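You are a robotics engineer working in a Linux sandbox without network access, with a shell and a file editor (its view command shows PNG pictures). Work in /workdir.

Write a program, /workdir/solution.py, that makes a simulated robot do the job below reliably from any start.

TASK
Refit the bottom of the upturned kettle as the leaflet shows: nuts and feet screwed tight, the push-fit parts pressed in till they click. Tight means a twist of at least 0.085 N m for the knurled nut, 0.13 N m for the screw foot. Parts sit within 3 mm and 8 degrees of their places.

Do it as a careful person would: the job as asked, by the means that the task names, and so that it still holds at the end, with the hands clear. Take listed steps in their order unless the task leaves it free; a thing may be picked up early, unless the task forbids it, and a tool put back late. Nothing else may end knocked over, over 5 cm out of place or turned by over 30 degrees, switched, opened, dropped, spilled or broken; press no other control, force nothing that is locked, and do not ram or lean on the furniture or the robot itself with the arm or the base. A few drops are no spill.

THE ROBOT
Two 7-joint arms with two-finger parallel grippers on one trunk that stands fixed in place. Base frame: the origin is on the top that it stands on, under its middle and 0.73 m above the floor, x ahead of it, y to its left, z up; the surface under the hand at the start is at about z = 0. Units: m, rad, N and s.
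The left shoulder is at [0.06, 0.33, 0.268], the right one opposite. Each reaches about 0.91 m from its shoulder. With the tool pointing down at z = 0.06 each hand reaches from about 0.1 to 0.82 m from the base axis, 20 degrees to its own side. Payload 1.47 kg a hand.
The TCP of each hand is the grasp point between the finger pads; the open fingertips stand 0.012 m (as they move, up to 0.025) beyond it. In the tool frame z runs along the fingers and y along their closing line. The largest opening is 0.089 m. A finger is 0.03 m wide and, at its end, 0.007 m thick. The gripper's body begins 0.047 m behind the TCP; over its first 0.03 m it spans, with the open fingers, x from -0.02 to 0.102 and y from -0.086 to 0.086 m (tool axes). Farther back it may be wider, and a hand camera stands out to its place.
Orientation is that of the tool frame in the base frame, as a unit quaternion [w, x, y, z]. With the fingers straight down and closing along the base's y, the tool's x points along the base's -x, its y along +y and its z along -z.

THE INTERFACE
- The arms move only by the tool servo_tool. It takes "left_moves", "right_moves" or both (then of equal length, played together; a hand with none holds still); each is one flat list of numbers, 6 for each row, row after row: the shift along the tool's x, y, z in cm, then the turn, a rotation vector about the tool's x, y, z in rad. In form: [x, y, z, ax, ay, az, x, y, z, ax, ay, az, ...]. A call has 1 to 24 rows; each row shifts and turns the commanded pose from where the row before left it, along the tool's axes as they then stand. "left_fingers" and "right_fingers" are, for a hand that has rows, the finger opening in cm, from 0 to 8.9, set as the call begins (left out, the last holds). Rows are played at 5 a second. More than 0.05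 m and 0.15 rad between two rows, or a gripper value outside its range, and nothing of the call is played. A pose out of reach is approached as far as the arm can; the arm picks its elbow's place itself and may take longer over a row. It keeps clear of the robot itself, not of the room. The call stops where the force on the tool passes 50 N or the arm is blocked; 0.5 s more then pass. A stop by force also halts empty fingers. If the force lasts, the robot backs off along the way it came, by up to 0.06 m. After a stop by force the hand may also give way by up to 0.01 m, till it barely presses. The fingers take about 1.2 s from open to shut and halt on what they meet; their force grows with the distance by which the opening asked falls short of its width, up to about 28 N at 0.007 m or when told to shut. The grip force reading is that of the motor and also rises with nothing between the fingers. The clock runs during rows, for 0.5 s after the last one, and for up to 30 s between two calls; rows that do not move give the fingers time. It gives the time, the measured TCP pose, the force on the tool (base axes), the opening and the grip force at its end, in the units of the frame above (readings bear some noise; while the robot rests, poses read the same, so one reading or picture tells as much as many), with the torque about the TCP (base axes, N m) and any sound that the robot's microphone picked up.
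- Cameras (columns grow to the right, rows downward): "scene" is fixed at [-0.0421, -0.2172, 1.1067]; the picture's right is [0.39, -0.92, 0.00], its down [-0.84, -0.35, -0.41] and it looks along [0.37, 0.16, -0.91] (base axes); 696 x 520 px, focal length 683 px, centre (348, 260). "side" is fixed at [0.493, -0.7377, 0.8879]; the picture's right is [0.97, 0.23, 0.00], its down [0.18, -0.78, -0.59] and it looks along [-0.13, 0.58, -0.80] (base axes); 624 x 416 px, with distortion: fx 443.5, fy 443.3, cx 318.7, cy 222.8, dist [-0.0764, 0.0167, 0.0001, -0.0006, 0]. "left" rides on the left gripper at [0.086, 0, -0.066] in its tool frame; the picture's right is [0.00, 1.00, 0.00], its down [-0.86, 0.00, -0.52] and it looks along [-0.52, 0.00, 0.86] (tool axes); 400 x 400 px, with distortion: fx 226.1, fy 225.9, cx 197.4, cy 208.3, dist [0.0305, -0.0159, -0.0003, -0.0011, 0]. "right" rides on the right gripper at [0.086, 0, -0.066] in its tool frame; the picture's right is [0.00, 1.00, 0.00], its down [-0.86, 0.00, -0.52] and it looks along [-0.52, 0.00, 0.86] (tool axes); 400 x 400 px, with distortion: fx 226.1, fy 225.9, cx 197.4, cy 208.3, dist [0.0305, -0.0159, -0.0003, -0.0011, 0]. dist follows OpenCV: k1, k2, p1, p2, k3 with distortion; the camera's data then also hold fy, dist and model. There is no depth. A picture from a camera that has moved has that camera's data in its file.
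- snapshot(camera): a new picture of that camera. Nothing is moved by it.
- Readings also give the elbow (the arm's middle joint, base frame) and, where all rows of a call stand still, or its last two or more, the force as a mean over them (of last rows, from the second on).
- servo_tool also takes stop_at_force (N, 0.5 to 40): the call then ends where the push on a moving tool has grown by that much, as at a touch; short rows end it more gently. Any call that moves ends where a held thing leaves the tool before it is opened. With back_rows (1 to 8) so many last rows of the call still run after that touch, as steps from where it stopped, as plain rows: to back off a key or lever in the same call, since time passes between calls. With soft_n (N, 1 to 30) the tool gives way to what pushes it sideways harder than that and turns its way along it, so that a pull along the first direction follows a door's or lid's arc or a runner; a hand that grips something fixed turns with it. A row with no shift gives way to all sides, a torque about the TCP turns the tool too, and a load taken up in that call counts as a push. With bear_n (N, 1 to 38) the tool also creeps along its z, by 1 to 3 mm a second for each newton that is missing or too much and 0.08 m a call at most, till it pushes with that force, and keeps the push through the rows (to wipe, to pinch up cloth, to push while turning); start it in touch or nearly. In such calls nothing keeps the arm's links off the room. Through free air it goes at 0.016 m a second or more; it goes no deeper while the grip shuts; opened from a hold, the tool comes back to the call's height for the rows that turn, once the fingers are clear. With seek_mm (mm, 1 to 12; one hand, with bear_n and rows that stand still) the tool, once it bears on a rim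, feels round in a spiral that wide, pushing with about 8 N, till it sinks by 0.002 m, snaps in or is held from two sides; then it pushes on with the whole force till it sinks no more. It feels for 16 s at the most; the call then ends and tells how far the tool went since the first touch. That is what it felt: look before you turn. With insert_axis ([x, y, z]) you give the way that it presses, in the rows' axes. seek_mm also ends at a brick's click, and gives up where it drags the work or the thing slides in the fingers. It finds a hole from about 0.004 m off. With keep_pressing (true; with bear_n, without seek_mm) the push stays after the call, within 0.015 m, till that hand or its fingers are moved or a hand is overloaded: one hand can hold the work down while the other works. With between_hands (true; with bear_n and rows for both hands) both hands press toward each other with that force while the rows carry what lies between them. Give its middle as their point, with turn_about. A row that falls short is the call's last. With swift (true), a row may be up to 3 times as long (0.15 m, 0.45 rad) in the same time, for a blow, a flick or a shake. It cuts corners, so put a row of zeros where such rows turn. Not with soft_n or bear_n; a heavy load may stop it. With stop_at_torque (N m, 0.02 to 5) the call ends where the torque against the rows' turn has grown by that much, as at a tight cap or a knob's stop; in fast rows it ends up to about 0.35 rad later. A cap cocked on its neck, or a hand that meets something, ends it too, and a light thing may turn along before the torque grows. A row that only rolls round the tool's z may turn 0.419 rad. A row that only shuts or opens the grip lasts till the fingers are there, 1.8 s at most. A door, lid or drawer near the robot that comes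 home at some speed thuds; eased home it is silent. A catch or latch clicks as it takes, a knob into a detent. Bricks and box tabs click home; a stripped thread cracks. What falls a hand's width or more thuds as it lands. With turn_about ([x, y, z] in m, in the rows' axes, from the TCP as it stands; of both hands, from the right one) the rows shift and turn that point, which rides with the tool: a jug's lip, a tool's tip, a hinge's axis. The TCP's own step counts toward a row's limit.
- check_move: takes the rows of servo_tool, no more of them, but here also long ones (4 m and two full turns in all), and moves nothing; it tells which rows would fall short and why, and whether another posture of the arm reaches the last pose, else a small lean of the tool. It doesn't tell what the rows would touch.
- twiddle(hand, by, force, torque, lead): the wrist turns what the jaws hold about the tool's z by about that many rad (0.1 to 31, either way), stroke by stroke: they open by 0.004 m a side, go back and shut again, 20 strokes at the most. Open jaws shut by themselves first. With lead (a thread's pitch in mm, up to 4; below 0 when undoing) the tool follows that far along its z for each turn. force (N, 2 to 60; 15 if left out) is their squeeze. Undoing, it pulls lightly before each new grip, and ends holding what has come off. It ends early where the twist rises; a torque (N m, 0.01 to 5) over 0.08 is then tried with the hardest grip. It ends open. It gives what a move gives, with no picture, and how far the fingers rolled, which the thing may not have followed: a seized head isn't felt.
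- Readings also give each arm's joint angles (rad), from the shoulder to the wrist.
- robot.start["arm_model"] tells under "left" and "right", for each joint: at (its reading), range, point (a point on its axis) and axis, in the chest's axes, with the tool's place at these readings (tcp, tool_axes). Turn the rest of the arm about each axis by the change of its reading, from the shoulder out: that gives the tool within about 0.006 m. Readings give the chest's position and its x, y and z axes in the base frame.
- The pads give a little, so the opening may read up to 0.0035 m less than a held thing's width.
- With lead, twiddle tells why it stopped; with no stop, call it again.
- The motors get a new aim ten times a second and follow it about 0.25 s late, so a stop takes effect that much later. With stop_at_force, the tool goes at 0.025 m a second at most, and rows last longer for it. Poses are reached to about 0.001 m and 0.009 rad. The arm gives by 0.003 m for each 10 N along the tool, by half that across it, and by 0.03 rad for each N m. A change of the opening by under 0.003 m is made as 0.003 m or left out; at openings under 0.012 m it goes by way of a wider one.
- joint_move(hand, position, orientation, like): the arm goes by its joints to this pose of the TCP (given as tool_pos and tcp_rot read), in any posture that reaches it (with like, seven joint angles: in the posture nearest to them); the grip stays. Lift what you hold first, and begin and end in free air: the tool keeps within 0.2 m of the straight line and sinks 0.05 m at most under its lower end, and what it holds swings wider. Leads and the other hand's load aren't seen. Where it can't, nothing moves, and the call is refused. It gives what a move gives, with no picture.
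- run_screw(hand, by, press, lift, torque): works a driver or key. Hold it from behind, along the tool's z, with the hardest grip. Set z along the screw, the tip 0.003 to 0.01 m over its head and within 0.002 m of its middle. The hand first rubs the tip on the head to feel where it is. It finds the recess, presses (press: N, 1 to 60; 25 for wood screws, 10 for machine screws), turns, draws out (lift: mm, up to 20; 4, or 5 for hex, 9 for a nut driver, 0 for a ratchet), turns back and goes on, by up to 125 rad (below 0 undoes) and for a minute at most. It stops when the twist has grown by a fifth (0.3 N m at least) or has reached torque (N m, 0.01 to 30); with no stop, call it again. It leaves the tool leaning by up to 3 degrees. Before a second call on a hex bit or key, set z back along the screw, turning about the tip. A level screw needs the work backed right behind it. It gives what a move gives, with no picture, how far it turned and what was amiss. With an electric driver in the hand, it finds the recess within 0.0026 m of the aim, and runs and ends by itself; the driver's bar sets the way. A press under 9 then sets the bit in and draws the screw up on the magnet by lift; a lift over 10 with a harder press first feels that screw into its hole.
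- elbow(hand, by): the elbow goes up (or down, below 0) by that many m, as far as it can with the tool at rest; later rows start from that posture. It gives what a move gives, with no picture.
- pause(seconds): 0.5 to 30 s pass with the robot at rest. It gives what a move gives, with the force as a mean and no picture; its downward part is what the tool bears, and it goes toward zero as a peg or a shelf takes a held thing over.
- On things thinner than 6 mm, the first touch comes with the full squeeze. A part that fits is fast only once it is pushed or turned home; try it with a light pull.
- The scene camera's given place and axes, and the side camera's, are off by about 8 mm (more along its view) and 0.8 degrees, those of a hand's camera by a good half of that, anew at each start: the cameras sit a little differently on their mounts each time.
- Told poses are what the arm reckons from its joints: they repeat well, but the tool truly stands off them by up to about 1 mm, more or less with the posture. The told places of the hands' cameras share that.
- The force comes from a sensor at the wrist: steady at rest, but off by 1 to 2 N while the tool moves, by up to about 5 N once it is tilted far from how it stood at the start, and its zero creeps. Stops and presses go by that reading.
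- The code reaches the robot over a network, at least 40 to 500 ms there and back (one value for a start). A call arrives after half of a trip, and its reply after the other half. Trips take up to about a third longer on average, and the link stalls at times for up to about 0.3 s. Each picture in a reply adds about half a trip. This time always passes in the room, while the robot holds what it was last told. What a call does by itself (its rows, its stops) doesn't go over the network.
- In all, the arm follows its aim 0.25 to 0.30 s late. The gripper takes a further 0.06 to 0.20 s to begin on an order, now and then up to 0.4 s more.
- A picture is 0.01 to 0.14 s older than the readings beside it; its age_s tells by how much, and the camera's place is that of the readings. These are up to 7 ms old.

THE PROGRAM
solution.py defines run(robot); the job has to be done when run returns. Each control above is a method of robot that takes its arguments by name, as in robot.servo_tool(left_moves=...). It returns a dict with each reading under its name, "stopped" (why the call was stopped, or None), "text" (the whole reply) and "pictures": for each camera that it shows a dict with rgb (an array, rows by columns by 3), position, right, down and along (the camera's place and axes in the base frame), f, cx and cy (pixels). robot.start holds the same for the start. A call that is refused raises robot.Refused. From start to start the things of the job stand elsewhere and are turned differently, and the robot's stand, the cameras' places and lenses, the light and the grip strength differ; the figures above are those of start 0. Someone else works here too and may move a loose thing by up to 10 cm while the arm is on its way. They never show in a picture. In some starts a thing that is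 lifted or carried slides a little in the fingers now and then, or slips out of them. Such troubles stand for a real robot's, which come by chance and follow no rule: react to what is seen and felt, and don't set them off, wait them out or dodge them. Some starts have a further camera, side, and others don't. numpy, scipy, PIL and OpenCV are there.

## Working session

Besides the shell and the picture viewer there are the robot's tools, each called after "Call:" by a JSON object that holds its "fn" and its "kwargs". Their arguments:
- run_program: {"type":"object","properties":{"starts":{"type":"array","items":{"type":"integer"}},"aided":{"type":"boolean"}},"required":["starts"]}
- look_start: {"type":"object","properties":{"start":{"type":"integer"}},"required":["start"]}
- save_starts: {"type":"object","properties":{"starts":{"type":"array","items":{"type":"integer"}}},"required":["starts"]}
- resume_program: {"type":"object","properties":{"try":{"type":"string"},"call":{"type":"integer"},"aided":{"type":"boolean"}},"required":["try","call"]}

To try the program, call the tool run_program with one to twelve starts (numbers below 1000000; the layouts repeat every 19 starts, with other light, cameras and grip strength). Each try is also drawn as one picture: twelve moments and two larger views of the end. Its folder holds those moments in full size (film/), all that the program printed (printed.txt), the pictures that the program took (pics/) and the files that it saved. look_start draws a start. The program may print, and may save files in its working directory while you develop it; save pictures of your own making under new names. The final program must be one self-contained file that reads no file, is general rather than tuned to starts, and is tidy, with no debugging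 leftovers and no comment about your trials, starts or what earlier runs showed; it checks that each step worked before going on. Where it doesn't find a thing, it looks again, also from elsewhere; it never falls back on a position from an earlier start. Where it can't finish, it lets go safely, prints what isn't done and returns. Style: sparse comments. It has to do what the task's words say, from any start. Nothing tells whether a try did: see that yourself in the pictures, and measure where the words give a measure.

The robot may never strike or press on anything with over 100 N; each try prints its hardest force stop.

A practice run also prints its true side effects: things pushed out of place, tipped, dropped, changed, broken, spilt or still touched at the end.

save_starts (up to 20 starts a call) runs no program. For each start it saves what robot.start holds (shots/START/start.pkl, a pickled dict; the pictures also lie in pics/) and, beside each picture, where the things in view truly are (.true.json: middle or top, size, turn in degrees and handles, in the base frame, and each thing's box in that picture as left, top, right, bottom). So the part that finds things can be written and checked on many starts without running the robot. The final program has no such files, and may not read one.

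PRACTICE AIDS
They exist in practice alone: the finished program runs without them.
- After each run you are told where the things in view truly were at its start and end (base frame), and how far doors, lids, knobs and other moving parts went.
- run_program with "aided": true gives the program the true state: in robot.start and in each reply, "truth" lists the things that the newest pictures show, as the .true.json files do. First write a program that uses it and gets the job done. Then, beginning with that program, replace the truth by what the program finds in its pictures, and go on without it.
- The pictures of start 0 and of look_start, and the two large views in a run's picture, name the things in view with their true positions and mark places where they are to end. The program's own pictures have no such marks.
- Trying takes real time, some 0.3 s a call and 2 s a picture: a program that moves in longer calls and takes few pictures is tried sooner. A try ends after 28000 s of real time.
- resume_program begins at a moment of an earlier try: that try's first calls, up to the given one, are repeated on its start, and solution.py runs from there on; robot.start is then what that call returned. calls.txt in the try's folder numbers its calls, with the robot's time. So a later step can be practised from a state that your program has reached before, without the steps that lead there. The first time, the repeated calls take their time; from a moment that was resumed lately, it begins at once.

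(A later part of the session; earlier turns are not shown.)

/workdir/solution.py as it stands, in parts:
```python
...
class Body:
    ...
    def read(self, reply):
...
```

```bash
cd /workdir && sed -n 1855,2415p solution.py | head -c 29000
```

```text
        """Where to set the held part down, so that it can be taken well from there. The plan's tag is the part as it will lie."""
        held = arm.held
        resting = held.kind.resting(lay)
        tool = resting @ inv(held.pose)
        drop = max(PAD_GAP - 0.7 * MM - carry(tool, [(x, 0, fingertip(held.width)) for x in (-PAD, PAD)])[:, 2].min(), 0)
        spots = self.free_spots([arm] if self.seating_grasps(arm, step) else [arm, self.other(arm)], held.kind)
        places = np.array([at(*spot[:2], 0, yaw) for spot, _ in spots for yaw in ROUND[::2]])
        costs = np.repeat([cost for _, cost in spots], 12) + self.onward_costs(step, places, resting)
        things = [Thing(held.kind, place @ resting, 0.6) for place in places]
        plans = self.plans([arm], moved(places @ tool, drop * UP), min(held.width + 0.012, 0.0885), costs, things)
        if not plans:
            raise Trouble("no place to set the %s down" % held.kind.name)
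        return self.cheapest(plans)


# ---------------------------------------------------------------- handling

class Handler(Planner):
    def gripping(self, arm):
        """Where the opening and the grip's force disagree, both are read again."""
        width, force = (0.013, 2.5) if arm.held.kind is SEAL else (max(arm.held.width - 0.004, MM), 8)
        for _ in range(6):
            if arm.opening <= width or self.reply[arm.name + "_gripper_force"] > force:
                return arm.opening > width
            self.call("pause", seconds=0.5)
        return False

    def check_hold(self, arm):
        if not self.gripping(arm):
            name, self.last_place = arm.held.kind.name, arm.pose[:3, 3]
            arm.hold(None)
            raise Trouble("the %s slipped out" % name)

    def take(self, step):
        """Ends with the step's part held upright from above."""
        thing, watcher, shifts, looks, hovers = None, None, 0, 0, 0
        for _ in range(24):
            self.stay = 1.5 * max(hovers, 1)
            if thing is None:
                thing, watcher = self.find(step.kind, self.last_place), None
            self.last_place, thing.shifts = thing.middle, shifts
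            unsure = thing.doubtful or not (thing.upright or thing.evidence or thing.expected)
            plan = None if unsure else self.plan_grasp(thing, step)
            looks = looks + 1 if plan is None and not unsure else looks
            if looks > 2:
                self.dismiss(thing)
                raise Trouble("no way to take the %s" % thing.kind.name)
            if plan is None:
                watcher = self.look_round(thing)
                thing = self.examine(watcher, thing)
                continue
            arm, grasp, self.plan = plan.arm, plan.tag, plan
            if step.kind is COVER and grasp.lay is None and not self.measured_from(grasp.onward):
                self.measure_kettle(grasp.onward)
                watcher = None
            if abs(arm.opening - plan.opening) > 0.002:
                self.fingers(arm, plan.opening)
            if watcher is not arm or not self.stands_at(arm, plan.hover):
                self.go(arm, plan.hover, plan.posture)
                thing, watcher, hovers = self.examine(arm, thing), arm, hovers + 1
                continue
            self.stay, hovers = 1.5, 0
            self.close_on(plan, thing)
            self.slide(arm, plan.hover)
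            self.check_hold(arm)
            if grasp.lay is None:
                return arm
            if thing.open_above:
                arm = self.hand_over(arm, step)
            shifts += size(grasp.lay[2, :3] - thing.pose[2, :3]) < 0.1 and not thing.propped
            thing, watcher = self.put(arm, step, grasp.lay), None
        raise Trouble("the %s does not come right" % step.kind.name)

    def measured_from(self, plan):
        return self.gauge is not None and self.gauge[0] is plan.arm and size(turn_of(inv(self.gauge[1]) @ plan.goal)) < 0.6

    def measure_kettle(self, plan):
        """The cover hides the kettle, so the camera measures it beforehand from where the hand will come."""
        self.go(plan.arm, plan.hover, plan.posture)
        self.track_kettle(self.look(plan.arm))
        self.gauge = plan.arm, plan.goal

    def close_on(self, plan, thing):
        arm, grasp = plan.arm, plan.tag
        self.slide(arm, moved(plan.goal, plan.way * 0.025))
        if self.slide(arm, plan.goal, step=0.005, stop_at_force=5)["stopped"] and apart(arm.pose, plan.goal) > 0.002:
            self.loose.remove(thing)
            raise Trouble("the fingers met something on the way to the %s" % thing.kind.name)
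        self.settle(arm, plan.goal)
        self.fingers(arm, 0.02 if thing.kind is SEAL else 0)
        held = Thing(thing.kind, inv(arm.pose) @ thing.pose, 1)
        held.pose[1, 3], held.width = inv(grasp.pose)[1, 3], grasp.width
        self.loose.remove(thing)
        arm.hold(held)
        under, over = (0.004, 0.004) if grasp.lay is not None else (0.0025, 0.0025) if thing.kind in LINK_KINDS else (0.002, 0.001)
        if not self.gripping(arm) or thing.kind is not SEAL and not -under < arm.opening - grasp.width < over:
            arm.hold(None)
            self.fingers(arm, plan.opening)
            self.slide(arm, plan.hover)
            self.scan(self.look(arm))
            raise Trouble("the fingers did not close on the %s" % thing.kind.name)
        if thing.kind in LINK_KINDS and grasp.lay is None and (arm.opening > 0.013) != (grasp.width > 0.013):
            held.pose, held.width = held.pose @ at(yaw=np.pi / 2), 0.026 - grasp.width

    def hand_over(self, giver, step):
        """Turns the upturned cover towards the other hand, which takes it by its boss."""
        taker, grasp, back, opening = self.other(giver), next(fitting_grasps(step)), at(z=-0.07), 0.052
        choices = self.random.uniform((0.25, -0.2, 0.3, -0.5, 0, 0), (0.5, 0.2, 0.45, 0.5, 2 * np.pi, 2 * np.pi), (200, 6))
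        places = np.array([at(*choice[:4]) @ spin(x=giver.side * np.pi / 2) @ at(yaw=choice[4]) for choice in choices])
        gives, takes = places @ inv(giver.held.pose), places @ np.array([at(yaw=yaw) for yaw in choices[:, 5]]) @ grasp.pose
        giving, costs = self.postures(giver, gives, follow=[gives @ back])
        taking, more = self.postures(taker, takes @ back, opening, [takes])
        room = np.minimum(*[self.hand_gap(arm, poses @ back, opening) for arm, poses in ((giver, gives), (taker, takes))])
        costs += more - 100 * np.minimum(room, self.hand_gap(giver, gives, opening))
        best = costs.argmin()
        if not np.isfinite(costs[best]):
            raise Trouble("no room to turn the cover over")
        self.fingers(taker, opening)
        self.go(giver, gives[best], giving[best])
        self.check_hold(giver)
        self.travel(taker, takes[best] @ back, taking[best])
        views, body = [self.look(taker)], HOLLOW_COVER[:3]
        free = np.vstack([np.eye(6)[:3], np.c_[np.zeros((2, 3)), places[best, :3, :2].T]])
        pose, agree, _ = refine(views, body, search(views, body, places[best], grid(free, *[(0.008, 0.002)] * 3), every=2), free)
        cover = Thing(COVER, pose if agree > 0.45 else places[best], 1)
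        goal = cover.pose @ inv(places[best]) @ takes[best]
        self.loose.append(cover)
        self.close_on(Plan(0, taker, goal, goal @ back, None, opening, grasp), cover)
        self.fingers(giver, 0.016)
        giver.hold(None)
        for arm in giver, taker:
            self.slide(arm, arm.pose @ back)
        self.check_hold(taker)
        return taker

    def put(self, arm, step, lay):
        """Sets the held part down on a bare place, turned as given."""
        for _ in range(4):
            plan = self.plan = self.plan_put(arm, step, lay)
            self.go(arm, plan.hover, plan.posture)
            self.check_hold(arm)
            self.scan(self.look(arm))
            placed = plan.tag
            if self.fine_gap(plan.goal[None], plan.opening)[0] > 0 and clearance([thing.solid for thing in self.loose], placed.filling()[None], 0.0)[0] > 0.005:
                break
        self.slide(arm, moved(plan.goal, UP * 0.012))
        self.settle(arm, moved(plan.goal, UP * 0.008))
        self.slide(arm, moved(plan.goal, -UP * 0.004), step=0.002, stop_at_force=2.5)
        self.fingers(arm, plan.opening)
        arm.hold(None)
        self.slide(arm, plan.hover)
        placed.expected = True
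        self.loose.append(placed)
        return placed


# ---------------------------------------------------------------- fitting

class Fitter(Handler):
    def __init__(self, robot):
        super().__init__(robot)
        self.last_place = self.gauge = self.plan = None
        self.zero = np.zeros(3)

    def height(self, arm, goal):
        return arm.pose[2, 3] - goal[2, 3]

    def inward(self, arm):
        way = (arm.base - arm.pose[:3, 3]) * (1, 1, 0)
        return way / size(way)

    def press(self, arm, most, done=lambda: False, stride=9):
        """Pushes straight down in steps, making up for the arm's sideways give."""
        start, leaned = arm.pose[:3, 3].copy(), (arm.force - self.zero)[2]
        for _ in range(16):
            force = arm.force - self.zero
            if done() or force[2] > most - 2:
                break
            more = min(stride, most - force[2])
            aside = self.inward(arm) * (force[2] + more - leaned) * 0.06 * MM + (force * 0.12 * MM + 0.3 * (start - arm.pose[:3, 3])) * (1, 1, 0)
            leaned = force[2] + more
            self.nudge(arm, aside - UP * more * 0.4 * MM)

    def ease(self, arm):
        for _ in range(6):
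            force = arm.force - self.zero
            if force[2] < 3:
                break
            self.nudge(arm, (UP * force[2] * 0.4 - self.inward(arm) * force[2] * 0.07 + force * (0.12, 0.12, 0)) * MM)

    def come_over(self, arm, pose):
        self.slide(arm, pose, rest=1)
        self.settle(arm, pose)
        self.call("pause", seconds=0.5)
        self.zero = arm.force

    def touch_down(self, arm, goal, force=4):
        self.slide(arm, moved(goal, -UP * 0.003), step=0.003, stop_at_force=force)

    def in_hand(self, arm, view):
        """How the held part has slid along the pads, as far as the camera can tell."""
        held = arm.held
        body, pose = centred(held.kind), arm.pose @ held.pose @ at(*held.kind.middle)
        x, y, z = arm.pose[:3, :3].T
        free = np.array([np.r_[x, 0, 0, 0], np.r_[0, 0, 0, y], np.r_[y, 0, 0, 0], np.r_[0, 0, 0, z]])
        best = search([view], body, pose, grid(free, (0.008, 0.0005), (0.2, 0.05), (0.0005, 0.0005)), every=1 + 3 * (held.kind is COVER))
        best, agree, _ = refine([view], body, best, free[:3 + bool(held.kind.period)], reaches=(2, 1.5, 1.5, 1.2))
        return inv(arm.pose) @ best @ at(*-held.kind.middle), agree

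    def seat_plan(self, arm, step, held):
        plans = self.seat_plans([arm], step, Grasp(inv(held.pose), held.width))
        if not plans:
            raise Trouble("no way to the seat of the %s" % step.kind.name)
        return min(plans, key=lambda plan: plan.cost)

    def insert(self, arm, step):
        held = arm.held
        plan = self.seat_plan(arm, step, held)
        seat, self.plan = inv(self.kettle) @ plan.goal @ held.pose, plan
        self.go(arm, plan.hover, plan.posture)
        self.check_hold(arm)
        if step.kind is not COVER:
            self.track_kettle(self.look(arm))
            self.slide(arm, moved(self.kettle @ seat @ inv(held.pose), UP * (step.meets + 0.012)))
        view = self.look(arm)
        if step.kind is not COVER:
            self.track_kettle(view, 0.002)
        else:
            grip, agree = self.in_hand(arm, view)
            held.pose = grip if agree > 0.4 else held.pose
        goal = self.kettle @ seat @ inv(held.pose)
        self.clicks = 0
        self.come_over(arm, moved(goal, UP * (step.meets + 0.004)))
        self.check_hold(arm)
        self.enter(arm, step, goal)
        getattr(self, step.finish)(arm, step, goal)
        self.slide(arm, moved(arm.pose, UP * (plan.hover[2, 3] - arm.pose[2, 3])))

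    def enter(self, arm, step, goal):
        """Lowers the part till it stops, and feels for its guide where it stops too high."""
        limit = (step.meets + step.sinks) / 2 if step.finish != "work_on" else step.meets - 0.002
        self.touch_down(arm, goal, 1.5 if step.kind is SEAL else 4)
        if step.kind is SEAL:
            return
        for reach, most in (0, 10), (2, 16), (3, 19), (4, 19):
            if reach:
                self.ease(arm)
                self.play(arm, np.zeros((3, 6)), bear_n=6, seek_mm=reach)
                self.check_hold(arm)
            if step.kind in SNUG and self.height(arm, goal) < step.meets + 0.001:
                self.twist_down(arm, goal, limit, range(7, most + 1, 3))
            if size((arm.pose - goal)[:2, 3]) > 0.0065 or step.pitch and self.height(arm, goal) < step.sinks - 0.003:
                break
            if self.height(arm, goal) < limit or self.clicks:
                return
            if reach and step.finish == "click":  # it may be in its socket, hanging low in the fingers
                self.press(arm, 31, lambda: self.clicks)
                break
        if not self.clicks and self.draws_off(arm, step.meets):
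            raise Trouble("the %s does not go onto its seat" % step.kind.name)

    def wiggle(self, arm, down, turn=0.1):
        self.play(arm, [(0, 0, 25 * down, 0, 0, way * turn) for way in (1, -1, -1, 1)])

    def twist_down(self, arm, goal, height, forces, turn=0.1):
        """Works a snug round part down to a height."""
        for most in forces:
            if self.height(arm, goal) < height or self.clicks:
                return
            self.press(arm, most)
            if self.height(arm, goal) > height and not self.clicks:
                self.wiggle(arm, 0.0007, turn)

    def let_go(self, arm):
        self.ease(arm)
        self.fingers(arm, arm.held.width + 0.006)
        arm.hold(None)

    def draws_off(self, arm, height):
        """Draws the held part off its guide. The kettle is light, so a part that sticks is set back instead."""
        self.ease(arm)
        low = arm.pose
        for rise in np.arange(0.004, height + 0.01, 0.005):
            self.slide(arm, moved(low, UP * rise), step=0.002, rest=3)
            if (arm.force - self.zero)[2] < -2:
                self.slide(arm, low, step=0.002)
                return False
        return True

    def take_back(self, arm, step, fault):
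        if self.draws_off(arm, step.meets):
            raise Trouble("the %s %s" % (step.kind.name, fault))
        self.let_go(arm)
        raise Lost("the %s %s, and sticks" % (step.kind.name, fault))

    def regrip(self, arm, step, held, height):
        """Takes hold again of a part that stands so high over its seat; returns the tool's pose at the seat."""
        self.slide(arm, moved(arm.pose, UP * 0.03))
        self.fingers(arm, held.width + 0.007)
        plan = self.seat_plan(arm, step, held)
        self.go(arm, plan.hover, plan.posture)
        grip = moved(plan.goal, UP * max(height, 0))
        if self.slide(arm, grip, step=0.005, stop_at_force=5)["stopped"] and apart(arm.pose, grip) > 0.002:
            raise Lost("the %s stands askew" % step.kind.name)
        self.come_over(arm, grip)
        self.fingers(arm, 0)
        arm.hold(held)
        self.check_hold(arm)
        return plan.goal

    def lay(self, arm, step, goal):
        self.press(arm, 7)
        if self.height(arm, goal) > 0.002:
            self.take_back(arm, step, "stays too high")
        self.let_go(arm)

    def work_on(self, arm, step, goal):
        """The pipe may catch on the heater beside it, and is then tried further inward.
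        Under a harder push the pads may slide, so its top is felt afterwards."""
        held, inward = arm.held, (self.kettle - goal)[:3, 3] * (1, 1, 0)
        for _ in range(3):
            for shift, most in (0, 9), (0.7, 12), (1.2, 15), (1.6, 18):
                if shift:
                    self.ease(arm)
                    self.wiggle(arm, -0.002)
                    self.settle(arm, moved(goal, UP * self.height(arm, goal) + inward / size(inward) * shift * MM))
                self.twist_down(arm, goal, 0.0015, range(6, most + 1, 3))
                if self.height(arm, goal) < 0.0015:
                    self.press(arm, 22)
                    break
            self.let_go(arm)
            left = 0 if most < 15 else self.push_top(arm, self.reach_top(arm, step, 0), step.meets, 6)
            if abs(left) < 0.0018:
                return
            goal = self.regrip(arm, step, held, left)
        self.take_back(arm, step, "stays too high")

    def click(self, arm, step, goal):
        held = arm.held
        self.press(arm, 33, lambda: self.clicks or self.height(arm, goal) < -0.003)
        self.let_go(arm)
        for most in 40, 44:
            if not self.clicks:
                left = self.push_top(arm, self.reach_top(arm, step, 0), step.meets, most, lambda: self.clicks)
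        if not self.clicks:
            self.twist_down(arm, self.regrip(arm, step, held, left), -0.002, range(8, 30, 4), 0.1 * (step.kind in SNUG))
            if not self.clicks:
                self.take_back(arm, step, "does not click")
            self.let_go(arm)

    def reach_top(self, arm, step, opening, yaws=ROUND, rise=0.0):
        """Brings the fingertips over a part; returns the pose in which they would rest on it once it is seated."""
        top = step.kind.body[0, 6] if step.kind is SWITCH_ARM else step.kind.extent[2]
        spot = self.kettle @ step.seat @ at(*step.kind.pinches[0][0][0, :2], top + rise + fingertip(opening))
        self.slide(arm, moved(arm.pose, UP * (spot[2, 3] + 0.034 - arm.pose[2, 3])))
        plan = min(self.plans([arm], [spot @ at(yaw=yaw) @ DOWN for yaw in yaws], opening), key=lambda plan: plan.cost, default=None)
        if plan is None:
            raise Lost("no room to press on the %s" % step.kind.name)
        local = inv(self.kettle) @ plan.goal
        self.tried.append(plan)
        self.fingers(arm, opening)
        self.go(arm, plan.hover, plan.posture)
        self.track_kettle(self.look(arm))
        return self.kettle @ local

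    def push_top(self, arm, goal, height, most, done=lambda: False):
        """Presses with the fingertips on a part that stands about so high over its seat; returns how high it ends."""
        self.come_over(arm, moved(goal, UP * (height + 0.005)))
        self.touch_down(arm, goal, 3)
        self.press(arm, most, done)
        left = self.height(arm, goal)
        self.ease(arm)
        return left

    def slip_over(self, arm, step, goal):
        """The seal is oval in the grip and rounds out on the coupler's top."""
        for opening in 0.024, 0.028, 0.032, 0.038:
            self.fingers(arm, opening)
        arm.hold(None)
        self.push_seal(arm, step)

    def perch(self, view, step):
        """The pose of the seal's middle as it perches on the coupler."""
        body, free, seat = centred(SEAL), np.eye(6), self.kettle @ step.seat
        coupler = [(seat, shape(disc(20, 0, step.meets / MM)))]
        level = [(sunk, 0, 0) for sunk in (0, 0.004, 0.008, 0.012)]
        leaning = [(0.011 * tilt, yaw, tilt) for yaw in ROUND[::2] for tilt in (0.22, 0.45)]
        guesses = [seat @ at(z=step.meets + SEAL.middle[2] - sunk, yaw=yaw) @ spin(y=tilt) for sunk, yaw, tilt in level + leaning]
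        steps = grid(free, (0.004, 0.001), (0.004, 0.001), (0.002, 0.001))
        poses = sorted([search([view], body, guess, steps, coupler) for guess in guesses], key=lambda T: -edge_score([view], body, T, coupler))
        fits = [refine([view], body, pose, free[[0, 1, 3, 4]], coupler, reaches=(2, 1.5, 1.5, 1.2)) for pose in poses[:10]]
        pose, agree, _ = max(fits, key=lambda fit: fit[1] + edge_score([view], body, fit[0], coupler))
        return pose if agree > 0.55 else guesses[0]

    def level_seal(self, arm, step, perch):
        """A push would wedge a seal that leans far. The coupler keeps it round, so it is gripped and turned level."""
        axis = perch[:3, 2]
        yaws = np.arctan2(axis[1], axis[0]) - heading(self.kettle) + np.array([75, 90, 105, -75, -90, -105]) * DEG
        level = self.reach_top(arm, step, 0.039, yaws, step.meets - SEAL.extent[2])
        middle = carry(self.kettle @ step.seat, UP * (step.meets + SEAL.middle[2] - 0.002))
        grip = frame(perch[:3, 3], np.cross(UP, axis) / size(axis[:2]) * np.arccos(axis[2])) @ at(*-middle) @ level
        self.come_over(arm, moved(level, UP * 0.03))
        self.come_over(arm, moved(grip, axis * 0.016))
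        self.slide(arm, grip, step=0.003, stop_at_force=5)
        self.fingers(arm, 0.022)
        self.slide(arm, level @ inv(grip) @ arm.pose, turn=0.05, rest=1)
        self.wiggle(arm, 0.0005, 0.2)
        self.fingers(arm, 0.038)

    def push_seal(self, arm, step):
        """Presses the seal level and flush with the coupler's top, then down from both sides."""
        left, flush = step.meets, step.meets - SEAL.extent[2]
        for count, opening in enumerate((0.0245, 0.026, 0.0245, 0.027, 0.0255, 0.0245, 0.026)):
            goal = self.reach_top(arm, step, opening)
            if left > flush - 0.004:
                for _ in range(3 if left > flush + 0.0025 else 0):
                    perch = self.perch(arm.last_view, step)
                    if perch[2, 2] > np.cos(16.5 * DEG):
                        break
                    self.level_seal(arm, step, perch)
                    goal = self.reach_top(arm, step, opening)
                self.fingers(arm, 0.014)
                self.push_top(arm, goal, step.meets, 0)
                self.twist_down(arm, goal, flush + 0.001, (4, 5, 6, 7, 8, 10, 13, 16, 20, 24)[:6 + count], 0.35)
                self.ease(arm)
                left = self.height(arm, goal)
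                if left > flush + 0.0025:
                    continue
                self.slide(arm, moved(goal, UP * (left + 0.005)))
                self.fingers(arm, opening)
            left = self.push_top(arm, goal, left, 26, lambda: arm.opening < opening - 0.002)
            self.fingers(arm, 0.037)
            if left < -0.006:
                raise Trouble("the seal is not on the coupler")
            if left < (0.0015 if count else 0.0007):
                return
        raise Lost("the seal does not go down")

    def free_arc(self, arm, axis, opening):
        """The widest range of turns of the tool about its present one that touches nothing."""
        turns = np.arange(-66, 67) * 5 * DEG
        poses = np.array([axis @ at(yaw=turn) for turn in turns])
        joint = arm.q[6] - arm.side * turns
        free = (self.fine_gap(poses, opening) > 1.2 * MM) & (joint > arm.low[6] + 0.2) & (joint < arm.high[6] - 0.2)
        Q = np.c_[np.tile(arm.q[:6], (len(turns), 1)), joint]
        free &= self.gaps(arm, Q, opening)[0] > 0.004
        free[66] = True
        arcs = ndimage.label(free)[0]
        return turns[arcs == arcs[66]][[0, -1]]

    def screw(self, arm, step, goal):
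        """Turns stroke by stroke, and at the end in small steps till the twist is there."""
        self.press(arm, 6)
        self.ease(arm)
        opening = arm.held.width + 0.006
        axis = moved(goal, (arm.pose - goal)[:3, 3] * (0.5, 0.5, 0))
        first, last = self.free_arc(arm, axis, opening)
        height, angle, turned, idle, slowly = step.sinks, 0.0, 0.0, [arm.torque[2]], False

        def turn_to(end, most, fingers=None, lead=0.0, **options):
            count = int(np.ceil(abs(end - angle) / most))
            row = (0, 0, 100 * lead * (end - angle) / count / 2 / np.pi, 0, 0, (end - angle) / count)
            self.play(arm, [np.zeros(6)] * (fingers is not None) + [row] * count, fingers, **options)
            middle = (angle + end) / 2
            return middle + wrap(turn_of(inv(axis) @ arm.pose)[2] - middle)

        while turned < 2 * np.pi * (step.sinks / step.pitch + 4):
            shut = None
            if angle > last - 0.15:
                angle = turn_to(first, 0.4, opening)
                self.settle(arm, moved(axis, UP * height) @ at(yaw=first))
                idle.append(arm.torque[2])
                if slowly:
                    self.fingers(arm, 0)
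                else:
                    shut = 0
            before = angle
            if slowly:
                angle = turn_to(angle + 0.1, 0.4, shut)
            else:
                angle = turn_to(last, 0.4, shut, step.pitch, stop_at_torque=0.1)
            turned += angle - before
            height = max(height - step.pitch * (angle - before) / 2 / np.pi, 0)
            twist = arm.torque[2] - np.median(idle[-8:])
            self.check_hold(arm)
            if twist > step.twist:
                if height < 1.5 * step.pitch:
                    break
                last = angle - 0.3
                if last < first + 0.4:
                    self.let_go(arm)
                    raise Lost("the %s jams before it is down" % step.kind.name)
            slowly = twist > 0.035 or (not slowly and bool(self.reply["stopped"]))
        else:
            self.take_back(arm, step, "does not get tight")
        self.play(arm, (0, 0, 0, 0, 0, -0.02))
        self.let_go(arm)

    def recover(self):
        """Lifts the hands clear and sets down what they hold."""
        for arm in self.arms:
            if not arm.held and arm.opening < 0.004:
                self.fingers(arm, 0.012)
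            for _ in range(8):
                if self.hand_gap(arm, arm.pose[None], arm.opening)[0] > 0.011:
                    break
                self.slide(arm, moved(arm.pose, UP * 0.02 if arm.pose[2, 2] < -0.95 else -0.02 * arm.pose[:3, 2]))
            if arm.held:
                self.check_hold(arm)
                up = (arm.pose @ arm.held.pose)[2, :3] - 0.3 * arm.held.pose[2, :3]
                lay = spin(*turn_of(max((T for T, _ in arm.held.kind.rests), key=lambda T: T[2, :3] @ up)))
                placed = self.put(arm, STEPS[len(self.fitted)], lay)
                placed.expected, placed.doubtful = False, placed.kind is not COVER

    def fit(self, step):
        self.last_place, self.sought, self.tried, self.refuted = None, None, [], []
        for _ in range(6):
            try:
                self.plan = None
                self.recover()
                arm = self.take(step)
                self.insert(arm, step)
                self.fitted.append(step)
                self.track_kettle(self.look(arm))
                return
            except Lost:
                raise
            except Trouble as trouble:
                if step in self.fitted:
                    return
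                reason = trouble
                self.upset |= {step.kind} & STUBBY
                self.tried += [self.plan] * (self.plan is not None)
        raise reason

    def complete(self):
        wanted = [step.kind for step in STEPS] + [HOLDER]
        return all(sum(thing.trust > 0.22 for thing in self.known(kind)) >= wanted.count(kind) for kind in wanted)

    def work(self):
        for view in self.get_bearings():
            self.scan(view)
        self.survey(self.complete)
        for step in STEPS:
            self.fit(step)


def run(robot):
    fitter = Fitter(robot)
    try:
        fitter.work()
    except (Trouble, robot.Refused) as trouble:
        print("Stopped:", trouble)
    try:
        fitter.recover()
        for arm in fitter.arms:
            fitter.park(arm)
    except (Trouble, robot.Refused) as trouble:
        print("While clearing the hands:", trouble)
    left = [step.kind.name for step in STEPS if step not in fitter.fitted]
    print("Not done: " + ", ".join(left) if left else "All parts are fitted.")
```

```bash
cd /workdir && sed -n 1855,2415p solution.py | tail -c +29001; python3 - <<'E'
import ast,re,collections
src=open('solution.py').read()
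t=ast.parse(src)
names=collections.Counter(re.findall(r'[A-Za-z_]\w*',src))
for n in ast.walk(t):
    if isinstance(n,(ast.FunctionDef,ast.ClassDef)) and names[n.name]<2: print('unused def',n.name)
    if isinstance(n,ast.Name) and isinstance(n.ctx,ast.Store) and names[n.id]<2: print('unused name',n.id,n.lineno)
    if isinstance(n,ast.Attribute) and isinstance(n.ctx,ast.Store) and names[n.attr]<2: print('unused attr',n.attr,n.lineno)
# unused locals per function
for f in ast.walk(t):
    if isinstance(f,ast.FunctionDef):
        st={n.id for n in ast.walk(f) if isinstance(n,ast.Name) and isinstance(n.ctx,ast.Store)}|{a.arg for a in f.args.args}
        ld={n.id for n in ast.walk(f) if isinstance(n,ast.Name) and isinstance(n.ctx,ast.Load)}
        u=st-ld-{'_','self'}
        if u: print('unused local',f.name,u)
import builtins
glob={n.id for n in ast.walk(t) if isinstance(n,ast.Name) and isinstance(n.ctx,ast.Store)}|{n.name for n in ast.walk(t) if isinstance(n,(ast.FunctionDef,ast.ClassDef))}|{a.arg for a in ast.walk(t) if isinstance(a,ast.arg)}|set(dir(builtins))|{'np','cv2','copy','itertools','ndimage','optimize','spatial','csgraph','Rotation'}|{h.name for h in ast.walk(t) if isinstance(h,ast.ExceptHandler)}
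print({n.id for n in ast.walk(t) if isinstance(n,ast.Name)}-glob)
for i,l in enumerate(src.splitlines(),1):
    if '#' in l and '-----' not in l: print(i,l[:170])
print(max(len(l) for l in src.splitlines()))
E
```

```text
unused local slip_over {'goal'}
set()
139 # Balls round the links with the arm straight up: link, ahead, outward, up, radius.
476 # The kettle's frame lies in the middle of its plate, x towards the handle.
1025 # Each paint against the table's colour: hue and its spread (degrees), strength and its spread (logarithmic).
1787                         if thing.kind is COVER:  # one that leans is drawn away from its prop
2110             if reach and step.finish == "click":  # it may be in its socket, hanging low in the fingers
165
```

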